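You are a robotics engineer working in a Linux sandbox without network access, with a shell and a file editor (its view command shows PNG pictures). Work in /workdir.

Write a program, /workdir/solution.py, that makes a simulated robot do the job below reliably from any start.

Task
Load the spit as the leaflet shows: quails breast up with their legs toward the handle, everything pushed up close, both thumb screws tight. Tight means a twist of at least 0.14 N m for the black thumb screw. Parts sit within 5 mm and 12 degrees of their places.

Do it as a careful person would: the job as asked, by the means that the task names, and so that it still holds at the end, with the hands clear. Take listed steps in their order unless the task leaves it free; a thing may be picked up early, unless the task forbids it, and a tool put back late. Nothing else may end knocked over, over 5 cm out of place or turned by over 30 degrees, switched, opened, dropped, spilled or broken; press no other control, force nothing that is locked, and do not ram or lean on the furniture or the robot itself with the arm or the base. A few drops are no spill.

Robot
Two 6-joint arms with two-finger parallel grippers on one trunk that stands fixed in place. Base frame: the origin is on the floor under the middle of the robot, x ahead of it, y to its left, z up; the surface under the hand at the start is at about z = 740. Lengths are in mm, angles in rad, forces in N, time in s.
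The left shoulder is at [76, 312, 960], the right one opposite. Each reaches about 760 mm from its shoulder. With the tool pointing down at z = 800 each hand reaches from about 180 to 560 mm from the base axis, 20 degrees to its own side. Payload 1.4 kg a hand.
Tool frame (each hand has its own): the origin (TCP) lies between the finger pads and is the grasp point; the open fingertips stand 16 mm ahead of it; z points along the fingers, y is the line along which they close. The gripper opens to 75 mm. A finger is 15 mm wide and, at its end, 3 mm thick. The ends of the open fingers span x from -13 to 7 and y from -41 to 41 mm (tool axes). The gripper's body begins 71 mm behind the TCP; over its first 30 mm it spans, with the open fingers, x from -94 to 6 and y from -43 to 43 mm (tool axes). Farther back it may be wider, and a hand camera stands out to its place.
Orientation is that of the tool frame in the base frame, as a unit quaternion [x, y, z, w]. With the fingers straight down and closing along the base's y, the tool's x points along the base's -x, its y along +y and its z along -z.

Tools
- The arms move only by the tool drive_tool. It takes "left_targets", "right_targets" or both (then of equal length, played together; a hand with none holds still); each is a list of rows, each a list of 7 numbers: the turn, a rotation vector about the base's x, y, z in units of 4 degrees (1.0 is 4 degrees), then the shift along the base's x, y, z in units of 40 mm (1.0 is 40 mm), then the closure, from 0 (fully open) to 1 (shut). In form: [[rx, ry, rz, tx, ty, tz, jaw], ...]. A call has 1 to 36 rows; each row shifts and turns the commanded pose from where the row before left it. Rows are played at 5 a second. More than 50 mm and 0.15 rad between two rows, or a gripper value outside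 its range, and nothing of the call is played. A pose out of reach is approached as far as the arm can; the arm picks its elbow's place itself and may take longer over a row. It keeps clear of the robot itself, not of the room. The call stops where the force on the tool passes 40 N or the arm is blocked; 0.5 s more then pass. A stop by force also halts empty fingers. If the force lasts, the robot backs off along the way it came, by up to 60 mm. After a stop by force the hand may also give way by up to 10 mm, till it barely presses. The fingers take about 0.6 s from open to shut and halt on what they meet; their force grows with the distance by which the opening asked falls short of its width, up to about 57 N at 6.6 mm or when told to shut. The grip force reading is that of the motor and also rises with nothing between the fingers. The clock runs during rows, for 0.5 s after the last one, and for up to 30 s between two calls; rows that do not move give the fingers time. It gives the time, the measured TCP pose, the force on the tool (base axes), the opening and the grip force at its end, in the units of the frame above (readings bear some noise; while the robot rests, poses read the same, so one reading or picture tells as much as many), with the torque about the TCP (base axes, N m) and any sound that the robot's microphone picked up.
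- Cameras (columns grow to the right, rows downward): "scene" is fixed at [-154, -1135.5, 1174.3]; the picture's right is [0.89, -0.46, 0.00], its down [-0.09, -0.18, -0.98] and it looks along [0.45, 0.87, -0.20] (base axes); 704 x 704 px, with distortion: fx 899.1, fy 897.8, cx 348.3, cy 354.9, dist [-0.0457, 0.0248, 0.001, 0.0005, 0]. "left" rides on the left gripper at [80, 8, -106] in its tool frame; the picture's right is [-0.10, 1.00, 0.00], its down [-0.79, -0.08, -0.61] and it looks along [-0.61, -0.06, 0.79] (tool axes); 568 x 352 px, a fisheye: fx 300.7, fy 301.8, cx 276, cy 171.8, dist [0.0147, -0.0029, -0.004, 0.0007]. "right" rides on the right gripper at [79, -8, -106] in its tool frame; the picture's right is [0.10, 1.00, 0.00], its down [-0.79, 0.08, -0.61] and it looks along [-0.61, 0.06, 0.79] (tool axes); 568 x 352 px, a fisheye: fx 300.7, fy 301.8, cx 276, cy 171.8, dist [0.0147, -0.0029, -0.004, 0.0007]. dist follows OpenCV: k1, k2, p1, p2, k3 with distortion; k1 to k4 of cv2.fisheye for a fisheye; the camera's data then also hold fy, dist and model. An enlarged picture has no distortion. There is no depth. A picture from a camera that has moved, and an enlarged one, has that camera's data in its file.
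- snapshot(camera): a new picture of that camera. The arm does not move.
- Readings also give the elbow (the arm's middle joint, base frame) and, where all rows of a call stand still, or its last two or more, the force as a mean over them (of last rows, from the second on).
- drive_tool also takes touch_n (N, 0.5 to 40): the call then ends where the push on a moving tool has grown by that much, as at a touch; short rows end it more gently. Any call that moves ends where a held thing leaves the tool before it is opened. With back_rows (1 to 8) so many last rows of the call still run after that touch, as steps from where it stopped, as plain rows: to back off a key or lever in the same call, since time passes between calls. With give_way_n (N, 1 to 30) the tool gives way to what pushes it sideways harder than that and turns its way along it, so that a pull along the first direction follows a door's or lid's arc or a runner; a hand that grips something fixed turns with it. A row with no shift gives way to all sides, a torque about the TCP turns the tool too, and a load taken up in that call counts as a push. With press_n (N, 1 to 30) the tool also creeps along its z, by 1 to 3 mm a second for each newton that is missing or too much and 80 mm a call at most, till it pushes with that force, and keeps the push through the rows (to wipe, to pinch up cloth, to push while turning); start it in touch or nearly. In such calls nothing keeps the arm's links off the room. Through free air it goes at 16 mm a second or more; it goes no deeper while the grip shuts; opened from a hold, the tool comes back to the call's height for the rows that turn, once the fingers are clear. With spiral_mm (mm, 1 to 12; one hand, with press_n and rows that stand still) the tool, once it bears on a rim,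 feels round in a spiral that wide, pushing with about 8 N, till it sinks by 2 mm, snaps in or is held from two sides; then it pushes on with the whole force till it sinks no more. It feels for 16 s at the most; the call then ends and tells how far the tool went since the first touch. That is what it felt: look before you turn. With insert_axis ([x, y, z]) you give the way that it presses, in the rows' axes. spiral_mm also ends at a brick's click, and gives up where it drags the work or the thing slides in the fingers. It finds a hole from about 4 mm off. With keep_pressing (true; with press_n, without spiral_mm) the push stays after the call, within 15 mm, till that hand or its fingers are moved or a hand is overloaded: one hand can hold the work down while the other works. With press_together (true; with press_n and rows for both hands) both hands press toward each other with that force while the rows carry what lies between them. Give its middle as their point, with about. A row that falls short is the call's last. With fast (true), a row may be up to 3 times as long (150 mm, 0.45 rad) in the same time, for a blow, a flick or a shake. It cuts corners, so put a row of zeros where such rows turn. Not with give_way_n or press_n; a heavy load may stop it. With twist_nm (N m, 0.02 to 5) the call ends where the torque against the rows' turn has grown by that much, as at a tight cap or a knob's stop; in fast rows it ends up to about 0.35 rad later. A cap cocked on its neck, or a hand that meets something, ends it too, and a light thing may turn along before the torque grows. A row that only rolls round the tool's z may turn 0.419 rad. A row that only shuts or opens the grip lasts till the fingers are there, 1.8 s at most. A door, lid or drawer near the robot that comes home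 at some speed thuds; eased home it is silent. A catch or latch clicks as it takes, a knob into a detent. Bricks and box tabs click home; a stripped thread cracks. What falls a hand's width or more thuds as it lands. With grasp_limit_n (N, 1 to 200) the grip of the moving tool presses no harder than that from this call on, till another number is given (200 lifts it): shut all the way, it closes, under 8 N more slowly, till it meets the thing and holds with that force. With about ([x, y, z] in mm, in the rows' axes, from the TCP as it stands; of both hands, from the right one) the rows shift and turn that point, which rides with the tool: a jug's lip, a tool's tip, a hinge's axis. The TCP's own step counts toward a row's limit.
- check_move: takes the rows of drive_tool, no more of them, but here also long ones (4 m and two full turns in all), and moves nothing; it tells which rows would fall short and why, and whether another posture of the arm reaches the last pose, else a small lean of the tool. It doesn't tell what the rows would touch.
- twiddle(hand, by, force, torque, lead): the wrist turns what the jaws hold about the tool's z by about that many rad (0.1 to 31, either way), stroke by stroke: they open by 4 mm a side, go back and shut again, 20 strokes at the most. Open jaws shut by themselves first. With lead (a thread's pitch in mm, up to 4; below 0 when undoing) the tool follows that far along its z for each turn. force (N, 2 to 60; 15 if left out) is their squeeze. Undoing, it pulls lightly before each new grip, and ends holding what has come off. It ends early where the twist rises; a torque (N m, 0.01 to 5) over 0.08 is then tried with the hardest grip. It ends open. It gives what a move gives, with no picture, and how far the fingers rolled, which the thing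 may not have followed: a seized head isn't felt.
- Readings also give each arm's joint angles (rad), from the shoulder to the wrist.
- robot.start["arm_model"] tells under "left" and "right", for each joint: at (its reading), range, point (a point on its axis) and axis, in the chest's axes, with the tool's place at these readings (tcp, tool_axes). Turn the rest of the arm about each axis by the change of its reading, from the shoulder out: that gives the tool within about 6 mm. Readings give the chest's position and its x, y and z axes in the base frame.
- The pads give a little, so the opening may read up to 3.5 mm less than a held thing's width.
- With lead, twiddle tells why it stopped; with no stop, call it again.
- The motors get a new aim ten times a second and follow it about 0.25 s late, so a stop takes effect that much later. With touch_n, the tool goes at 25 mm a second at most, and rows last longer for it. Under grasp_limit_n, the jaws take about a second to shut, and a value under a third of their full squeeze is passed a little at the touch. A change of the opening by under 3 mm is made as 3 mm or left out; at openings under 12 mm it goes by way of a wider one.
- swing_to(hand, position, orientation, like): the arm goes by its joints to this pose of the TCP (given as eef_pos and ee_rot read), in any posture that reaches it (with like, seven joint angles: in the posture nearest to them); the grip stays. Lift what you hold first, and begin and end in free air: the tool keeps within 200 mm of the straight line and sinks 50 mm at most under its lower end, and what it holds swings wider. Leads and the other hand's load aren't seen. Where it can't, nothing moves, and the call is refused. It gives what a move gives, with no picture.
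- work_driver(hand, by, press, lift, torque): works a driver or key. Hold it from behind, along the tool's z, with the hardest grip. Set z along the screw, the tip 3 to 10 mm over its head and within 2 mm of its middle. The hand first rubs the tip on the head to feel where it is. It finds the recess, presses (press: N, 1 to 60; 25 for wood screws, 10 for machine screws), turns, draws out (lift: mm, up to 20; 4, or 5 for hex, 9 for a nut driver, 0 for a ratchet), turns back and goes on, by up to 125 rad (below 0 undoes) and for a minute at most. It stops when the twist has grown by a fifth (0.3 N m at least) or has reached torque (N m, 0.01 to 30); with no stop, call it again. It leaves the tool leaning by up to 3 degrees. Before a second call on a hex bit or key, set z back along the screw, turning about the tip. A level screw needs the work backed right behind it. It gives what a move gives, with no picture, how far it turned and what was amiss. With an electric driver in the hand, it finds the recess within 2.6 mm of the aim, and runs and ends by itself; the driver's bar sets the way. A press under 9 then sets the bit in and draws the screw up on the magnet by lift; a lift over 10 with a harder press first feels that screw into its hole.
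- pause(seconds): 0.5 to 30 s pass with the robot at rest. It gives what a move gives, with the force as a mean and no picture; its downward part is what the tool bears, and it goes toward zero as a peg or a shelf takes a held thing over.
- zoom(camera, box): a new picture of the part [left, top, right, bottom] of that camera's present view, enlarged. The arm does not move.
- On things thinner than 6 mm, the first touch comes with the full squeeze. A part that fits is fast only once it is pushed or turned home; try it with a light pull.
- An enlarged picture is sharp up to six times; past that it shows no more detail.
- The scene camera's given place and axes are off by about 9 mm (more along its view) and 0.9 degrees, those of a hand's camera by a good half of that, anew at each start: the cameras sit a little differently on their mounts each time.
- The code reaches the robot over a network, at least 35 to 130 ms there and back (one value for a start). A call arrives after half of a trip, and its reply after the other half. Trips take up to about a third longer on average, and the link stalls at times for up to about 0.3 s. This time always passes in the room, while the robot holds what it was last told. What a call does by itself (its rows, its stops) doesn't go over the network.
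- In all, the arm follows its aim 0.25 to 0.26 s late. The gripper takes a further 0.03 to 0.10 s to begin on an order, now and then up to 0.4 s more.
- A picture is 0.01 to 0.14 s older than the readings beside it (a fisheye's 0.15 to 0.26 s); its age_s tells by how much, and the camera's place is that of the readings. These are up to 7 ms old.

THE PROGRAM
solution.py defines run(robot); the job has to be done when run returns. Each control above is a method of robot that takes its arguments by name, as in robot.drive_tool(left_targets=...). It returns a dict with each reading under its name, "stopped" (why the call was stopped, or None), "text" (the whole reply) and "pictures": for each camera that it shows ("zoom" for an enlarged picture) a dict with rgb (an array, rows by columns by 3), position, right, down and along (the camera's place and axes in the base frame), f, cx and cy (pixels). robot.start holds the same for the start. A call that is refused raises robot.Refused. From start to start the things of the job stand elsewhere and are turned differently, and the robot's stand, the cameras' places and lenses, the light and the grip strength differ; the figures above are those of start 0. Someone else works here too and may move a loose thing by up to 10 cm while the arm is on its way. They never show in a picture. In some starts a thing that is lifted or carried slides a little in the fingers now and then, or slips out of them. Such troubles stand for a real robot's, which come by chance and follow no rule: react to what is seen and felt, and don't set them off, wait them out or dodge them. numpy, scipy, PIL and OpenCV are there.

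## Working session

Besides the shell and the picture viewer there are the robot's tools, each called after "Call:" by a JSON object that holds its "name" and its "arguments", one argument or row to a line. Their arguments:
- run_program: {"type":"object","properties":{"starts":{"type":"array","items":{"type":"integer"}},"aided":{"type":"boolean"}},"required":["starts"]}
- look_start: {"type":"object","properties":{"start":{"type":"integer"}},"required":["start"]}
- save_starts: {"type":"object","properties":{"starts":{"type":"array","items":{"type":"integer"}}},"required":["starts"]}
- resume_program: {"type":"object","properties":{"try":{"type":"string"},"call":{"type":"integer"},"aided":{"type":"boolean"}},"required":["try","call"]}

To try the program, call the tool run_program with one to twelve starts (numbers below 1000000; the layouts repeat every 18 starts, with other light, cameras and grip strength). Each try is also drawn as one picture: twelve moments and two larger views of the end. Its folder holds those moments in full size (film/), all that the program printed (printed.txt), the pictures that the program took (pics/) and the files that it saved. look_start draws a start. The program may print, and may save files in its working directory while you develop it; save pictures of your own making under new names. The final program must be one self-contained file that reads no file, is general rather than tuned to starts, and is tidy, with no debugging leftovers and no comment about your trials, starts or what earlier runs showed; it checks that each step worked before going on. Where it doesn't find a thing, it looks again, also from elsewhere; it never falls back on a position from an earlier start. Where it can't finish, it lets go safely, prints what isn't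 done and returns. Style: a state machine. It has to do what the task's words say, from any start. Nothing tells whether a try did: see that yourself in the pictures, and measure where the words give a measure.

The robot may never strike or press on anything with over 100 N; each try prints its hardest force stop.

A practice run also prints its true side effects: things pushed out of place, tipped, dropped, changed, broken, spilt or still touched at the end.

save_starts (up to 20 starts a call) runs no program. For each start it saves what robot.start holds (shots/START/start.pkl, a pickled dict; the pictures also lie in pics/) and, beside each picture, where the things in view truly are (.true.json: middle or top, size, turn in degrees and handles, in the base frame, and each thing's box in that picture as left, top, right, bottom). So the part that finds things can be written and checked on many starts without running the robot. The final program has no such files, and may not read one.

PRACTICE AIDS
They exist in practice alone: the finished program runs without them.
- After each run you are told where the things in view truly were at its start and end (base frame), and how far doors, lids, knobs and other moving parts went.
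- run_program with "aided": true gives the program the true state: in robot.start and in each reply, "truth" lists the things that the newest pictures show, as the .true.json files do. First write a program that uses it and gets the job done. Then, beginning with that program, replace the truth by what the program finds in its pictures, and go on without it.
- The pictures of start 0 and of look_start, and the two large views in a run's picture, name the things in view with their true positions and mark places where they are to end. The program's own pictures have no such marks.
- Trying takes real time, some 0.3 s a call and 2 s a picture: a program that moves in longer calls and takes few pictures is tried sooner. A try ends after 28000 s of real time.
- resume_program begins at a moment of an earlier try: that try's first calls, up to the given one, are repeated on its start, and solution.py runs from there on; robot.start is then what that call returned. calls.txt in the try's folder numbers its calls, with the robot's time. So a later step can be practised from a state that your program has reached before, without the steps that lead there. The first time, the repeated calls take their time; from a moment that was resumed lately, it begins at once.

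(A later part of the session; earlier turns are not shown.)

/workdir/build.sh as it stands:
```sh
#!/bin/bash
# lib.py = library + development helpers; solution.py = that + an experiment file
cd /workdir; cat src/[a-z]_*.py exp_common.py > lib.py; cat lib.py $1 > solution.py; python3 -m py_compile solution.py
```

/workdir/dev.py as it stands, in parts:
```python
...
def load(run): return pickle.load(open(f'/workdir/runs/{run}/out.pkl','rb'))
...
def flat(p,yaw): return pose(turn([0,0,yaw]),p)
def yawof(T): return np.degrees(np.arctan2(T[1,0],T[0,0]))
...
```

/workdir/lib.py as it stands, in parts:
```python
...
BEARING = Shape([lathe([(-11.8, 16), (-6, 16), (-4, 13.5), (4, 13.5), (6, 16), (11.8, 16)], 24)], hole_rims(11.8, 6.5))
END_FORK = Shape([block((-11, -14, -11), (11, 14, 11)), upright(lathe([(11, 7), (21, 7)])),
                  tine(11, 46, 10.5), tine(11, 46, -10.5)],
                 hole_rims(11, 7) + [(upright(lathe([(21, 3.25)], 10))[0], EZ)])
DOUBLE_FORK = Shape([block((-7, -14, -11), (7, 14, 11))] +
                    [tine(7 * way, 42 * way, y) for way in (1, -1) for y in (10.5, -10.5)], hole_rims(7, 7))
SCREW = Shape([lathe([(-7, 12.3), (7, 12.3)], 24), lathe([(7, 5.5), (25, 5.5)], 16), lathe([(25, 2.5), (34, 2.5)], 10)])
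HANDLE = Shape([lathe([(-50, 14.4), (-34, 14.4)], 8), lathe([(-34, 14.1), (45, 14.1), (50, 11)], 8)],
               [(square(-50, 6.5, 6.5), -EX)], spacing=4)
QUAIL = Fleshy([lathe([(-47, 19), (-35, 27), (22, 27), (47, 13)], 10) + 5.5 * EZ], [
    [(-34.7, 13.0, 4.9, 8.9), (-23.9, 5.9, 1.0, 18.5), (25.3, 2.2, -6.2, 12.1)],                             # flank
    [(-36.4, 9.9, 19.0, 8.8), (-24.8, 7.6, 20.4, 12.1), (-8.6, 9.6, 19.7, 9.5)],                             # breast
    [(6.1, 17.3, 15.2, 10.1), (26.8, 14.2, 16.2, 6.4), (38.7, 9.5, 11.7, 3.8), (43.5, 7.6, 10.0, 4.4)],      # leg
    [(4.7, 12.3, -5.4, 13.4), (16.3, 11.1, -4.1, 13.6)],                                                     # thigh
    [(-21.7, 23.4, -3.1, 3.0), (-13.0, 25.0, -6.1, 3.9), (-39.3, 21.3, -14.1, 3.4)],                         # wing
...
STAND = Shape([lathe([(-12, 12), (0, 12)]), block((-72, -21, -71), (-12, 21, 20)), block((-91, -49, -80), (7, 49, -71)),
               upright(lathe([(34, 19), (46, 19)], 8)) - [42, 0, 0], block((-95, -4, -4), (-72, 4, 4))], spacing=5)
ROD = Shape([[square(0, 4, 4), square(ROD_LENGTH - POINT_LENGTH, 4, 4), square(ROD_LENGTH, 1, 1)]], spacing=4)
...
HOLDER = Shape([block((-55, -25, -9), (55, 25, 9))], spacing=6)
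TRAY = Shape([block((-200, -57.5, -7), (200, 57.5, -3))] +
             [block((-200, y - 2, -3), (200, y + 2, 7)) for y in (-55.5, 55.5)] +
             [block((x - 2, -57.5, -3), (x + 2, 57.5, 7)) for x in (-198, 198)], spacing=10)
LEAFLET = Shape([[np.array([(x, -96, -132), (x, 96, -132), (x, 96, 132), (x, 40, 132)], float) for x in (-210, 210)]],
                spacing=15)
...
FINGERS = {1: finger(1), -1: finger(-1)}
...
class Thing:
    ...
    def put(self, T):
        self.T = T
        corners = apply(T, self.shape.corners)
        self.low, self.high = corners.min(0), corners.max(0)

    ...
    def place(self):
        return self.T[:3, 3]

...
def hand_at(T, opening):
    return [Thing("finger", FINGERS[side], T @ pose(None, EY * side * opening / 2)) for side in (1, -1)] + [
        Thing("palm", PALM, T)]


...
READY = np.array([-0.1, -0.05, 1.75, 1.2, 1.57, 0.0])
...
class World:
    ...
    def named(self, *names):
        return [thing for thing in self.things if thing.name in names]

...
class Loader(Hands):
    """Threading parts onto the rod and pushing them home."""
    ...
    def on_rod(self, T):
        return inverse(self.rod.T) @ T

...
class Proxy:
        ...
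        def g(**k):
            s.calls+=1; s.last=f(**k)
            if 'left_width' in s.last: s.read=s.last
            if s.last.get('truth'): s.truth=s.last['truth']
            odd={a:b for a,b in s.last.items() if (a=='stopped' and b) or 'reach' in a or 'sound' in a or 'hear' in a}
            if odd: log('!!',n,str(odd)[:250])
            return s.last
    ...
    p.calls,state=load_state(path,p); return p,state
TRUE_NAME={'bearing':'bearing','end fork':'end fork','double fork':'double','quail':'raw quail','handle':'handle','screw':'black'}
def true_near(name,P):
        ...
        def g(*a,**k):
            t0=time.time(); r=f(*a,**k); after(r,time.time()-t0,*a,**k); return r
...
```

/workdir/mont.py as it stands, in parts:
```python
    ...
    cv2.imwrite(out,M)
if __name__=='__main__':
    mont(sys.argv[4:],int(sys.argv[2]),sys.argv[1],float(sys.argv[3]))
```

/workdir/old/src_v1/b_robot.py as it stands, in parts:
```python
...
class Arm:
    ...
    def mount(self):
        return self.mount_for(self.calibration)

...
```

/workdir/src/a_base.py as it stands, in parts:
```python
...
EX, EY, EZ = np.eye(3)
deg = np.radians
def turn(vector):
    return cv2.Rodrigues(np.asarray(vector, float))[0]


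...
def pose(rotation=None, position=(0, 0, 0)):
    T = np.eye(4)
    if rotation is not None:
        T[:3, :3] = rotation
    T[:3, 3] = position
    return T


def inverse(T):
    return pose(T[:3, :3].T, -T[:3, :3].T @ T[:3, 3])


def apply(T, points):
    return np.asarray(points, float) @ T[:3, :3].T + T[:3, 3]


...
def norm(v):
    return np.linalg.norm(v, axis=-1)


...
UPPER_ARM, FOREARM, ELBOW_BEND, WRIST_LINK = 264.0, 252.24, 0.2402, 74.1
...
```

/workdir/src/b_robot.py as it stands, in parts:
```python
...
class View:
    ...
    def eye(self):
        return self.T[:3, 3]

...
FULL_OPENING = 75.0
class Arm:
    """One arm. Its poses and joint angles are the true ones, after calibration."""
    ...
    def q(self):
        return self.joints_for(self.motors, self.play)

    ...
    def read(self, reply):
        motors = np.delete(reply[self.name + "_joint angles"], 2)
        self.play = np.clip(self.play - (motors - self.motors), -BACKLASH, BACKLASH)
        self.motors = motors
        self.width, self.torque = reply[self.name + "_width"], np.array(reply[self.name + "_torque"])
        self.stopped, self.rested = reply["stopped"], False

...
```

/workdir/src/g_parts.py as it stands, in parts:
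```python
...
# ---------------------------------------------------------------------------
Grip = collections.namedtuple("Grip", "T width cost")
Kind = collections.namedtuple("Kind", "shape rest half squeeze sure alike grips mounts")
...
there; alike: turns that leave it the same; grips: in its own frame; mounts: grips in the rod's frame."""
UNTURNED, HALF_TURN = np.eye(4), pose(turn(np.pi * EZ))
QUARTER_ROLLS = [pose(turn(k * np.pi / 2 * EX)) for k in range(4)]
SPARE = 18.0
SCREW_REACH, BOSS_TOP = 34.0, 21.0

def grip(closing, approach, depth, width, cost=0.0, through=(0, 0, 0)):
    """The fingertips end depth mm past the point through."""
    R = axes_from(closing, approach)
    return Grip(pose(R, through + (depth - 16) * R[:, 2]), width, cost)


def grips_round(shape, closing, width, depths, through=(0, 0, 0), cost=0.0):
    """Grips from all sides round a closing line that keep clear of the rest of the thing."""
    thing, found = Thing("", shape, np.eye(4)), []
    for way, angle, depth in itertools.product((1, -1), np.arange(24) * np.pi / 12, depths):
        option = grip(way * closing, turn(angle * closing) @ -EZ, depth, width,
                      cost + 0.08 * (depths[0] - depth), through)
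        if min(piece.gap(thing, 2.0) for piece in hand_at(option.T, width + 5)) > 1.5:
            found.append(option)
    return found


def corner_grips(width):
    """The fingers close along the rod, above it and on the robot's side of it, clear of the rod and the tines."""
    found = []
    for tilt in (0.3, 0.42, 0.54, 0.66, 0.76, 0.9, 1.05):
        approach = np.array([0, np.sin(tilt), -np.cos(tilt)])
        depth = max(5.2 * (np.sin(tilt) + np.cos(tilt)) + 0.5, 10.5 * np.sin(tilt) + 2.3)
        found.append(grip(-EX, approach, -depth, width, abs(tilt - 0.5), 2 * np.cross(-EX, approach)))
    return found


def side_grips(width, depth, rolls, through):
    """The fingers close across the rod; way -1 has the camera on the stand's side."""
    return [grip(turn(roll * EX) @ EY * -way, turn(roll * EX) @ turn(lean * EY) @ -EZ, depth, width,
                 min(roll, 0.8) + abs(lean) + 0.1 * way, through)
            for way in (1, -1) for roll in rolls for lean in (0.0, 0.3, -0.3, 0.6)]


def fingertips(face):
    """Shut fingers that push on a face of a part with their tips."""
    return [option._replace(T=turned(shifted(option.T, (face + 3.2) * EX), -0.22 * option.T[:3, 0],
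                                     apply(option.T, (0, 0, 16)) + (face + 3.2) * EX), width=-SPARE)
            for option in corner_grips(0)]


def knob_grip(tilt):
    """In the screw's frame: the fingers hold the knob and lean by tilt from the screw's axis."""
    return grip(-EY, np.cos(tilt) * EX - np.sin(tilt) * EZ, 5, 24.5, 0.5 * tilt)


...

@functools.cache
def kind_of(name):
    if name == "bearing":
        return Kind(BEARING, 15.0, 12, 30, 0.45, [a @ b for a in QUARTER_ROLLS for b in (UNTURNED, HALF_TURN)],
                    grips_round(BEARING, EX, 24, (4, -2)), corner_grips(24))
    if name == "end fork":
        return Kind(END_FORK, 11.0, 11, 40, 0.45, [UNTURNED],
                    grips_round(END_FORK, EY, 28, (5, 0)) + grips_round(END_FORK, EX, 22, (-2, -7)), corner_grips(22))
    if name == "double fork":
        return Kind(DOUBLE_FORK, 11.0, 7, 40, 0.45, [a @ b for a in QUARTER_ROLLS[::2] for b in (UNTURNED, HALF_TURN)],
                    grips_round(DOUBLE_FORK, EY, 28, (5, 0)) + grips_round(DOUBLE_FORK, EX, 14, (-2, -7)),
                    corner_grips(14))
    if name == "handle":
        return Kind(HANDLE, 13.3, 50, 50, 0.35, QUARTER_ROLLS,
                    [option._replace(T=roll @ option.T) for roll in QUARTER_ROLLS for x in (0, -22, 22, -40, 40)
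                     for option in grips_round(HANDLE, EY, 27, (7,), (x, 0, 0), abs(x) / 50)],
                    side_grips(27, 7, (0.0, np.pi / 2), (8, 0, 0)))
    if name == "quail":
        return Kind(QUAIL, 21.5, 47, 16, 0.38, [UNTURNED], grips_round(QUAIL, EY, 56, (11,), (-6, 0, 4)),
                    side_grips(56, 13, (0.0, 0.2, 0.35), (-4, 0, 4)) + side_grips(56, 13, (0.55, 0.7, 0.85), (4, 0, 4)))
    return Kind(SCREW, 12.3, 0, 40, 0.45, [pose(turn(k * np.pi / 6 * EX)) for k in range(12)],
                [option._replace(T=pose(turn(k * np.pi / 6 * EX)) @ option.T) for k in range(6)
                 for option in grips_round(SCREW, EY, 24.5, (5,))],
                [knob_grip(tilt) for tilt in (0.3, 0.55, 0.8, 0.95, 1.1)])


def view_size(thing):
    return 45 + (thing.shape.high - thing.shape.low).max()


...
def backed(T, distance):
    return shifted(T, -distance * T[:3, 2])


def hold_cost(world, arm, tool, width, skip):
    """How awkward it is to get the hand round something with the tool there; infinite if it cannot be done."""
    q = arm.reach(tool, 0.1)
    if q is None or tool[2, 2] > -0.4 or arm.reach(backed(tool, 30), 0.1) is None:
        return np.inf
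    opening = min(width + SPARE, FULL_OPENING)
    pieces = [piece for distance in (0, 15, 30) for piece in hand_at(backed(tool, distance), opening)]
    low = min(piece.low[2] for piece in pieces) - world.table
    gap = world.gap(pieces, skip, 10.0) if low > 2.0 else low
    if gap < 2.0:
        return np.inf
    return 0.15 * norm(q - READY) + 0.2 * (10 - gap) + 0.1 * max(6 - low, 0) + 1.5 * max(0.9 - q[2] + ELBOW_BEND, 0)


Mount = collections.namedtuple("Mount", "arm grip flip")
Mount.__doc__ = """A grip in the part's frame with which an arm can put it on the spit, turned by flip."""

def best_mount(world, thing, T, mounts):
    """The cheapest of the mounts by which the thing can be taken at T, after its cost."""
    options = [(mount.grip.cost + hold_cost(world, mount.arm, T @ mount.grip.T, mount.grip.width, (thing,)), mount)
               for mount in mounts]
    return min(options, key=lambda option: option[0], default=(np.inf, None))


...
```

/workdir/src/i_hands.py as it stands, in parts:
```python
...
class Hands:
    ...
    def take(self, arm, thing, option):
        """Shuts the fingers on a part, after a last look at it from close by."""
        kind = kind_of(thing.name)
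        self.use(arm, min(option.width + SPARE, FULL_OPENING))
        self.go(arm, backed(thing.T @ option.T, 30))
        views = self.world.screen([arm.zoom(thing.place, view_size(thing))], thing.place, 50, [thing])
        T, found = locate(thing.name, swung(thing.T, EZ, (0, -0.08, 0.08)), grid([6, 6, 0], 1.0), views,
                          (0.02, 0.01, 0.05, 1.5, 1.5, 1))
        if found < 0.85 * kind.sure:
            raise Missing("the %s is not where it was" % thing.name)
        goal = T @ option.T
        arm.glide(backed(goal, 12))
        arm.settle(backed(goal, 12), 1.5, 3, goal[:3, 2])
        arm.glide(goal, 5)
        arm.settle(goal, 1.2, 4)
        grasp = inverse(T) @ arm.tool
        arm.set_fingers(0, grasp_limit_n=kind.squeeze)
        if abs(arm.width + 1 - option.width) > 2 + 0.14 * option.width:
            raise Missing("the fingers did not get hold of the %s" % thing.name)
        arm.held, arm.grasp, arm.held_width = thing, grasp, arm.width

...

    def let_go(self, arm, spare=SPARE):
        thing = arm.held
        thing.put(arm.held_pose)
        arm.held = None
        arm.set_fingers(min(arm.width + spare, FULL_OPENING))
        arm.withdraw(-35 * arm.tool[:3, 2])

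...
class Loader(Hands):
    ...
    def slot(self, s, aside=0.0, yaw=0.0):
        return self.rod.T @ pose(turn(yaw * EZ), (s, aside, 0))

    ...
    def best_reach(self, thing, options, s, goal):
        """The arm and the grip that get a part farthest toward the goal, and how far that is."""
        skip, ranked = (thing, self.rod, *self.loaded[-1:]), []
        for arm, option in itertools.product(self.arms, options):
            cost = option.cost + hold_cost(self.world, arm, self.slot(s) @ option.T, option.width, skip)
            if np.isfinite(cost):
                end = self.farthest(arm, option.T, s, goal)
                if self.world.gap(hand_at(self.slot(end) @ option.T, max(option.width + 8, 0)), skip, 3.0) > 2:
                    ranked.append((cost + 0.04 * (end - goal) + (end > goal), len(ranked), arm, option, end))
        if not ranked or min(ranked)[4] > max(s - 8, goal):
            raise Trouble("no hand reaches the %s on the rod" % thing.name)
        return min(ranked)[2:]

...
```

```bash
cd /workdir && python3 - <<'E'
s=open('src/g_parts.py').read()
s=s.replace('''    low = min(piece.low[2] for piece in pieces) - world.table
    gap = world.gap(pieces, skip, 10.0) if low > 2.0 else low
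''','''    low = min(piece.low[2] for piece in pieces) - world.table
    gap = world.gap(pieces + [Thing("between the fingers", FINGERS[1], tool)], skip, 10.0) if low > 2.0 else low
''')
open('src/g_parts.py','w').write(s)
E
./build.sh exp7.py; cat > layouts.py <<'E'
from dev import *
import json,glob
class A:
    def __init__(s,name,side): s.name=name; s.side=side; s.base=np.eye(4); s.offsets=np.zeros(6); s.held=None; s.width=75
    reach=Arm.reach; tool_at=Arm.tool_at
def truth_of(s):
    seen={}
    for f in glob.glob(f'/workdir/shots/{s}/pics/*.true.json'):
        for t in json.load(open(f))['things']: seen[(t['name'],tuple(t['centre']))]=t
    return list(seen.values())
def layout(s,off=(0,0,0)):
    job=Loader.__new__(Loader); job.arms=[A('left',1),A('right',-1)]; W=job.world=World(); job.loaded=[]; job.length=451.; W.table+=off[2]
    T=truth_of(s); tr=lambda n:[t for t in T if n in t['name']]
    def add(name,shape,t,yaw=0,loc=(0,0,0)):
        th=Thing(name,shape,flat(np.array(t['centre'])+off,deg(t['yaw']+yaw))@pose(None,loc)); W.things.append(th); return th
    add('bearing',BEARING,tr('bearing')[0])
    for t in tr('end fork'): add('end fork',END_FORK,t,0,(-17.5,0,-5))
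    for t in tr('double'): add('double fork',DOUBLE_FORK,t)
    for t in tr('raw quail'): add('quail',QUAIL,t,0,(0,0,-5.5))
    for t in tr('handle'): add('handle',HANDLE,t)
    for t in tr('black'):
        th=add('screw',SCREW,t,-90); th.put(th.T@pose(turn(deg(90-t['tilt'])*EY))@pose(None,(-13.5,0,0)))
    qs=tr('raw quail'); add('tray',TRAY,tr('tray')[0] if tr('tray') else dict(centre=np.mean([q['centre'] for q in qs],0)-[0,0,24],yaw=np.mean([q['yaw'] for q in qs])-1)); h=add('holder',HOLDER,tr('holder')[0])
    c={1:[490,140,819],17:[590,190,819]}.get(s,np.array(tr('holder')[0]['centre'])+[200,-75,70])
    W.things.append(Thing('leaflet',LEAFLET,flat(np.array([c[0]+185,c[1]-330,873])+off,deg(-90))))
    S=flat(np.array(c)+off,deg(-90)); job.rod=Thing('rod',ROD,S); W.things+=[Thing('stand',STAND,S),job.rod]
    return job
PARTS=('bearing','end fork','double fork','handle','screw','quail')
if __name__=='__main__':
  for s in range(18):
    job=layout(s); W=job.world; o=[]
    for t in W.named(*PARTS):
        n=sum(np.isfinite(hold_cost(W,a,t.T@g.T,g.width,(t,))) for a in job.arms for g in kind_of(t.name).grips)
        if n<2: o.append('%s(%d) %s dx%d s%d y%d'%(t.name,n,t.place[:2].astype(int),*job.on_rod(t.T)[[1,0],3],yawof(t.T)))
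    print(s,job.rod.place[:2],' | '.join(o))
E
python3 layouts.py
```

```text
0 [540. 340.] bearing(0) [511 169] dx-29 s170 y16 | double fork(0) [498 107] dx-42 s232 y-167 | double fork(0) [611 239] dx71 s100 y86
1 [490. 140.] double fork(0) [453 172] dx-37 s-32 y-38 | handle(0) [ 591 -343] dx101 s483 y131 | screw(0) [281 192] dx-208 s-52 y113
2 [590. 290.] end fork(0) [555  87] dx-34 s202 y-85 | end fork(0) [689 433] dx99 s-143 y79 | handle(0) [ 592 -299] dx2 s589 y-84
3 [540. 240.] end fork(0) [569 187] dx29 s52 y67 | double fork(0) [638  38] dx98 s202 y-69 | screw(0) [617 340] dx77 s-100 y94 | screw(0) [495 155] dx-44 s84 y73
4 [490. 390.] quail(0) [451 -35] dx-39 s425 y-89
5 [540. 240.] double fork(0) [ 552 -114] dx12 s354 y11 | screw(0) [639 154] dx99 s85 y-29
6 [490. 290.] double fork(0) [468 -19] dx-22 s309 y-84 | screw(0) [466  85] dx-23 s204 y-94
7 [540. 340.] 
8 [540. 340.] double fork(0) [534 233] dx-6 s106 y-103 | handle(0) [518 -45] dx-22 s385 y45
9 [540. 140.] double fork(0) [493  97] dx-47 s43 y-68 | double fork(0) [583  13] dx43 s127 y-133 | screw(0) [511 196] dx-28 s-56 y-154
10 [540. 240.] double fork(0) [636 327] dx96 s-86 y-69 | screw(0) [567 207] dx27 s32 y25
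11 [540. 290.] double fork(0) [631 108] dx91 s182 y-79 | double fork(0) [552 243] dx12 s46 y-135
12 [640. 340.] double fork(0) [609   7] dx-31 s333 y75 | screw(0) [440 494] dx-199 s-154 y-141
13 [590. 340.] end fork(0) [552 464] dx-37 s-124 y5 | double fork(0) [625 145] dx35 s194 y59
14 [590. 240.] end fork(0) [631  11] dx41 s228 y118 | double fork(0) [635 104] dx45 s136 y-159 | handle(0) [ 696 -381] dx106 s621 y57
15 [490. 340.] end fork(0) [564  86] dx74 s253 y-96 | screw(0) [322 375] dx-167 s-35 y-96 | screw(0) [593 185] dx103 s154 y-178
16 [540. 290.] double fork(0) [581 174] dx41 s115 y112 | double fork(0) [585 -15] dx45 s305 y107
17 [590. 190.] end fork(0) [606  -3] dx16 s193 y-43 | double fork(0) [673  79] dx83 s111 y180 | handle(0) [ 634 -146] dx44 s336 y101
```

```bash
cd /workdir && python3 - <<'E'
s=open('src/g_parts.py').read()
a=s.index('Grip = coll'); b=s.index('UNTURNED, HALF')
s=s[:a]+'''Grip = collections.namedtuple("Grip", "T width cost spare way", defaults=(18.0, 30.0))
Grip.__doc__ = """The tool's pose T; spare: how much wider the fingers open; way: the length of the straight approach."""
Hold = collections.namedtuple("Hold", "middle axis round width cost")
Hold.__doc__ = """A place to grip: the fingers close along the axis, or across it where the place is round."""
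Kind = collections.namedtuple("Kind", "shape rest half squeeze sure alike holds mounts")
Kind.__doc__ = """rest: its height when lying; half: half its length on the rod; sure: share of edges that tells it is
there; alike: turns that leave it the same; mounts: the grips for putting it on the spit."""
'''+s[b:]
s=s.replace("SPARE = 18.0\n","")
a=s.index('def grips_round('); b=s.index('def corner_grips(')
s=s[:a]+s[b:]
s=s.replace("(face + 3.2) * EX), width=-SPARE)","(face + 3.2) * EX), spare=0)")
a=s.index('@functools.cache\ndef kind_of'); b=s.index('def view_size')
s=s[:a]+'''@functools.cache
def kind_of(name):
    middle, flips = (0, 0, 0), (UNTURNED, HALF_TURN)
    if name == "bearing":
        return Kind(BEARING, 15.0, 12, 30, 0.45, [a @ b for a in QUARTER_ROLLS for b in flips],
                    [Hold(middle, EX, False, 24, 0), Hold(middle, EX, True, 30, 0.3)], corner_grips(24))
    if name == "end fork":
        return Kind(END_FORK, 11.0, 11, 40, 0.45, [UNTURNED],
                    [Hold(middle, EY, False, 28, 0), Hold(middle, EX, False, 22, 0.2), Hold((0, 0, 17), EZ, True, 14, 0.8),
                     Hold((21, 0, 0), EY, False, 24, 1.2)], corner_grips(22))
    if name == "double fork":
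        return Kind(DOUBLE_FORK, 11.0, 7, 40, 0.45, [a @ b for a in QUARTER_ROLLS[::2] for b in flips],
                    [Hold(middle, EY, False, 28, 0), Hold(middle, EX, False, 14, 0.2)] +
                    [Hold((x, 0, 0), EY, False, 24, 1.2) for x in (-19, 19)], corner_grips(14))
    if name == "handle":
        return Kind(HANDLE, 13.3, 50, 50, 0.35, QUARTER_ROLLS,
                    [Hold((x, 0, 0), EX, True, 27, abs(x) / 35) for x in (0, -20, 20, -38, 38)],
                    side_grips(27, 7, (0.0, np.pi / 2), (8, 0, 0)))
    if name == "quail":
        return Kind(QUAIL, 21.5, 47, 16, 0.38, [UNTURNED], [Hold((-6, 0, 1), EY, False, 54, 0)],
                    side_grips(56, 13, (0.0, 0.2, 0.35), (-4, 0, 4)) + side_grips(56, 13, (0.55, 0.7, 0.85), (4, 0, 4)))
    return Kind(SCREW, 12.3, 0, 40, 0.45, [pose(turn(k * np.pi / 6 * EX)) for k in range(12)],
                [Hold(middle, EX, True, 24.5, 0), Hold(middle, EX, False, 14, 0.8), Hold((18, 0, 0), EX, True, 11, 0.8)],
                [knob_grip(tilt) for tilt in (0.3, 0.55, 0.8, 0.95, 1.1)])


'''+s[b:]
s=s[:s.index('def hold_cost(')].rstrip()+'\n'
open('src/g_parts.py','w').write(s)
s=open('src/i_hands.py').read()
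s=s.replace("min(option.width + SPARE, FULL_OPENING)","min(option.width + option.spare, FULL_OPENING)").replace("spare=SPARE","spare=18.0")
s=s.replace("hold_cost(self.world, arm, self.slot(s) @ option.T, option.width, skip)","grip_cost(self.world, arm, self.slot(s), option, skip)").replace("cost = option.cost + grip_cost","cost = grip_cost")
open('src/i_hands.py','w').write(s)
E
cat > src/h_plans.py <<'E'


# ---------------------------------------------------------------------------
# Choosing grips
# ---------------------------------------------------------------------------
Mount = collections.namedtuple("Mount", "arm grip flip")
Mount.__doc__ = """A grip in the part's frame with which an arm can put it on the spit, turned by flip."""
Take = collections.namedtuple("Take", "cost arm grip astride")
Take.__doc__ = """A grip for moving a part; astride: the rod then runs between the fingers."""
LONG_WAY = 100.0


def grip_cost(world, arm, T, option, skip):
    """How awkward a grip on a thing at T is; infinite if it cannot be done."""
    tool = T @ option.T
    q = arm.reach(tool, 0.08)
    if q is None or tool[2, 2] > -0.4 or arm.reach(backed(tool, option.way), 0.08) is None:
        return np.inf
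    opening = min(option.width + option.spare, FULL_OPENING)
    pieces = hand_at(tool, opening)
    low = min(piece.low[2] for piece in pieces) - world.table
    gap = world.gap(pieces + hand_at(tool, option.width)[:2], skip, 10.0) if low > 1.8 else low
    if gap > 2.0 and option.way < LONG_WAY:
        gap = world.gap([Thing("between the fingers", FINGERS[1], tool)], skip, gap)
    for distance in np.arange(option.way, 0, -15):
        gap = world.gap(hand_at(backed(tool, distance), opening), skip, gap) if gap > 2.0 else gap
    if gap <= 2.0:
        return np.inf
    return (option.cost + 0.15 * norm(q - READY) + 0.2 * (10 - gap) + 0.1 * max(6 - low, 0)
            + 1.5 * max(0.9 - q[2] + ELBOW_BEND, 0))


def best_mount(world, thing, T, mounts):
    """The cheapest of the mounts by which the thing can be taken at T, after its cost."""
    options = [(grip_cost(world, mount.arm, T, mount.grip, (thing,)), mount) for mount in mounts]
    return min(options, key=lambda option: option[0], default=(np.inf, None))


def fitted_grip(world, thing, hold, R, cost):
    """The deepest grip with the tool's axes R whose pads both bear on the hold, or None."""
    middle = apply(thing.T, hold.middle)
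    x, y, z = ((apply(thing.T, thing.shape.points) - middle) @ R).T
    for depth in (9, 6.5, 4, 2, 0, -2, -4, -6):
        back = np.interp(depth - z, (0, 27, 49, 60), (-7, -34, -67, -96))
        swept = y[(z < depth + 1.5) & (x < 6.5) & (x > back - 2)]
        borne = y[(z < depth - 2.5) & (x < 3.5) & (x > back + 1)]
        if not len(borne) or min(borne.max(), -borne.min()) < (0.47 if hold.round else 0.4) * hold.width:
            return None
        width, spare = np.ptp(swept), 11.0
        tool = pose(R, middle + R @ (-2, (swept.max() + swept.min()) / 2, depth - 16))
        if width < min(hold.width + 16, FULL_OPENING - spare) and \
                min(piece.low[2] for piece in hand_at(tool, width + spare)[:2]) > world.table + 2.5:
            return Grip(inverse(thing.T) @ tool, width, cost + 0.06 * max(4 - depth, 0), spare)
    return None


def ways_to_take(world, arms, thing, across=None):
    """Yields grips for moving a part, good ones first. With across, the fingers close across the rod, astride of it."""
    yaw = np.arctan2(thing.T[1, 1], thing.T[0, 1]) if across is None else np.arctan2(across[1], across[0])
    headings = np.arange(0, 2 * np.pi, np.pi / 12 if across is None else np.pi) + yaw - np.pi / 2
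    options = []
    for heading, roll, tilt in itertools.product(headings, np.arange(-8, 9, 2 if across is None else 1) * 0.09,
                                                 np.arange(-4, 3) * 0.19):
        R = turn(heading * EZ) @ turn(roll * EX) @ turn(tilt * EY) @ np.diag([-1.0, 1, -1])
        for hold in kind_of(thing.name).holds:
            along = abs(R[:, 1] @ thing.T[:3, :3] @ hold.axis)
            askew = np.arcsin(min(along, 1)) if hold.round else np.arccos(min(along, 1))
            if askew < (0.45 if hold.round or thing.name == "quail" else 0.9):
                options.append((hold.cost + 2.5 * askew + 0.6 * abs(roll) + 0.2 * abs(tilt), len(options), hold, R))
    for cost, _, hold, R in sorted(options):
        rough = pose(R, apply(thing.T, hold.middle) - 16 * R[:, 2])
        able = [arm for arm in arms if arm.reach(rough, 0.06) is not None]
        option = fitted_grip(world, thing, hold, R, cost) if able else None
        if option and across is not None:
            option = option._replace(way=LONG_WAY)
        for arm in able if option else ():
            total = grip_cost(world, arm, thing.T, option, (thing,))
            if np.isfinite(total):
                yield Take(total, arm, option, across is not None)


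def plan_transfer(world, later, takes, thing, mounts):
    """One of the takes and a free place on the table at which the thing can be had by one of the mounts.

    later is the world as it will be by then."""
    kind = kind_of(thing.name)
    handy = (380, 150 * np.mean([mount.arm.side for mount in mounts]))
    spots = sorted(itertools.product(range(260, 631, 35), range(-515, 516, 35)),
                   key=lambda spot: norm(np.subtract(spot, handy)))
    best = (np.inf, None, None)
    for count, (x, y) in enumerate(spots if takes else ()):
        if best[0] < min(take.cost for take in takes) + 1.5 + 0.03 * count:
            break
        for yaw in np.arange(12) * np.pi / 6:
            T = pose(turn(yaw * EZ), (x, y, world.table + kind.rest))
            if later.gap([Thing("", kind.shape, T)], (thing,), 20.0) < 20:
                continue
            cost = min(best_mount(later, thing, T, mounts)[0], 8.0)
            for take, alike in itertools.product(takes, kind.alike):
                if cost + take.cost + take.grip.cost < best[0]:
                    total = cost + take.cost + grip_cost(world, take.arm, T @ alike, take.grip._replace(way=30), (thing,))
                    best = min(best, (total, take, T @ alike), key=lambda entry: entry[0])
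    return best[1:]
E
./build.sh exp7.py; cat > t1.py <<'E'
from layouts import *
for s in range(18):
    job=layout(s); W=job.world; o=[]; t0=time.time()
    for t in W.named(*PARTS):
        T=list(itertools.islice(ways_to_take(W,job.arms,t),12)); c=min([k.cost for k in T],default=99)
        if c>3:
            B=list(itertools.islice(ways_to_take(W,job.arms,t,job.rod.T[:3,1]),40)); cb=min([k.cost for k in B],default=99)
            o.append('%s %s dx%d s%d: %d c%.1f astride %d c%.1f'%(t.name,t.place[:2].astype(int),*job.on_rod(t.T)[[1,0],3],len(T),c,len(B),cb))
    print(s,'%.0fs'%(time.time()-t0),' | '.join(o))
E
python3 t1.py
```

```text
0 3s 
1 7s double fork [453 172] dx-37 s-32: 1 c3.3 astride 0 c99.0 | handle [ 591 -343] dx101 s483: 0 c99.0 astride 0 c99.0 | screw [281 192] dx-208 s-52: 9 c3.1 astride 1 c3.8
2 2s 
3 5s double fork [638  38] dx98 s202: 0 c99.0 astride 0 c99.0
4 3s 
5 3s double fork [ 552 -114] dx12 s354: 0 c99.0 astride 0 c99.0 | screw [639 154] dx99 s85: 12 c3.2 astride 11 c3.6
6 3s 
7 2s 
8 5s double fork [534 233] dx-6 s106: 2 c3.8 astride 8 c1.9
9 5s double fork [583  13] dx43 s127: 0 c99.0 astride 0 c99.0 | screw [511 196] dx-28 s-56: 1 c3.3 astride 0 c99.0
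10 4s screw [567 207] dx27 s32: 2 c3.8 astride 0 c99.0
11 5s double fork [552 243] dx12 s46: 0 c99.0 astride 0 c99.0
12 2s 
13 3s double fork [625 145] dx35 s194: 0 c99.0 astride 5 c4.0
14 4s end fork [631  11] dx41 s228: 0 c99.0 astride 2 c5.4 | double fork [635 104] dx45 s136: 1 c5.1 astride 0 c99.0
15 3s screw [322 375] dx-167 s-35: 12 c3.1 astride 0 c99.0 | screw [593 185] dx103 s154: 1 c3.7 astride 0 c99.0
16 3s double fork [581 174] dx41 s115: 0 c99.0 astride 2 c4.4 | double fork [585 -15] dx45 s305: 0 c99.0 astride 0 c99.0
17 3s end fork [606  -3] dx16 s193: 0 c99.0 astride 1 c4.3 | double fork [673  79] dx83 s111: 1 c3.6 astride 0 c99.0 | handle [ 634 -146] dx44 s336: 0 c99.0 astride 0 c99.0
```

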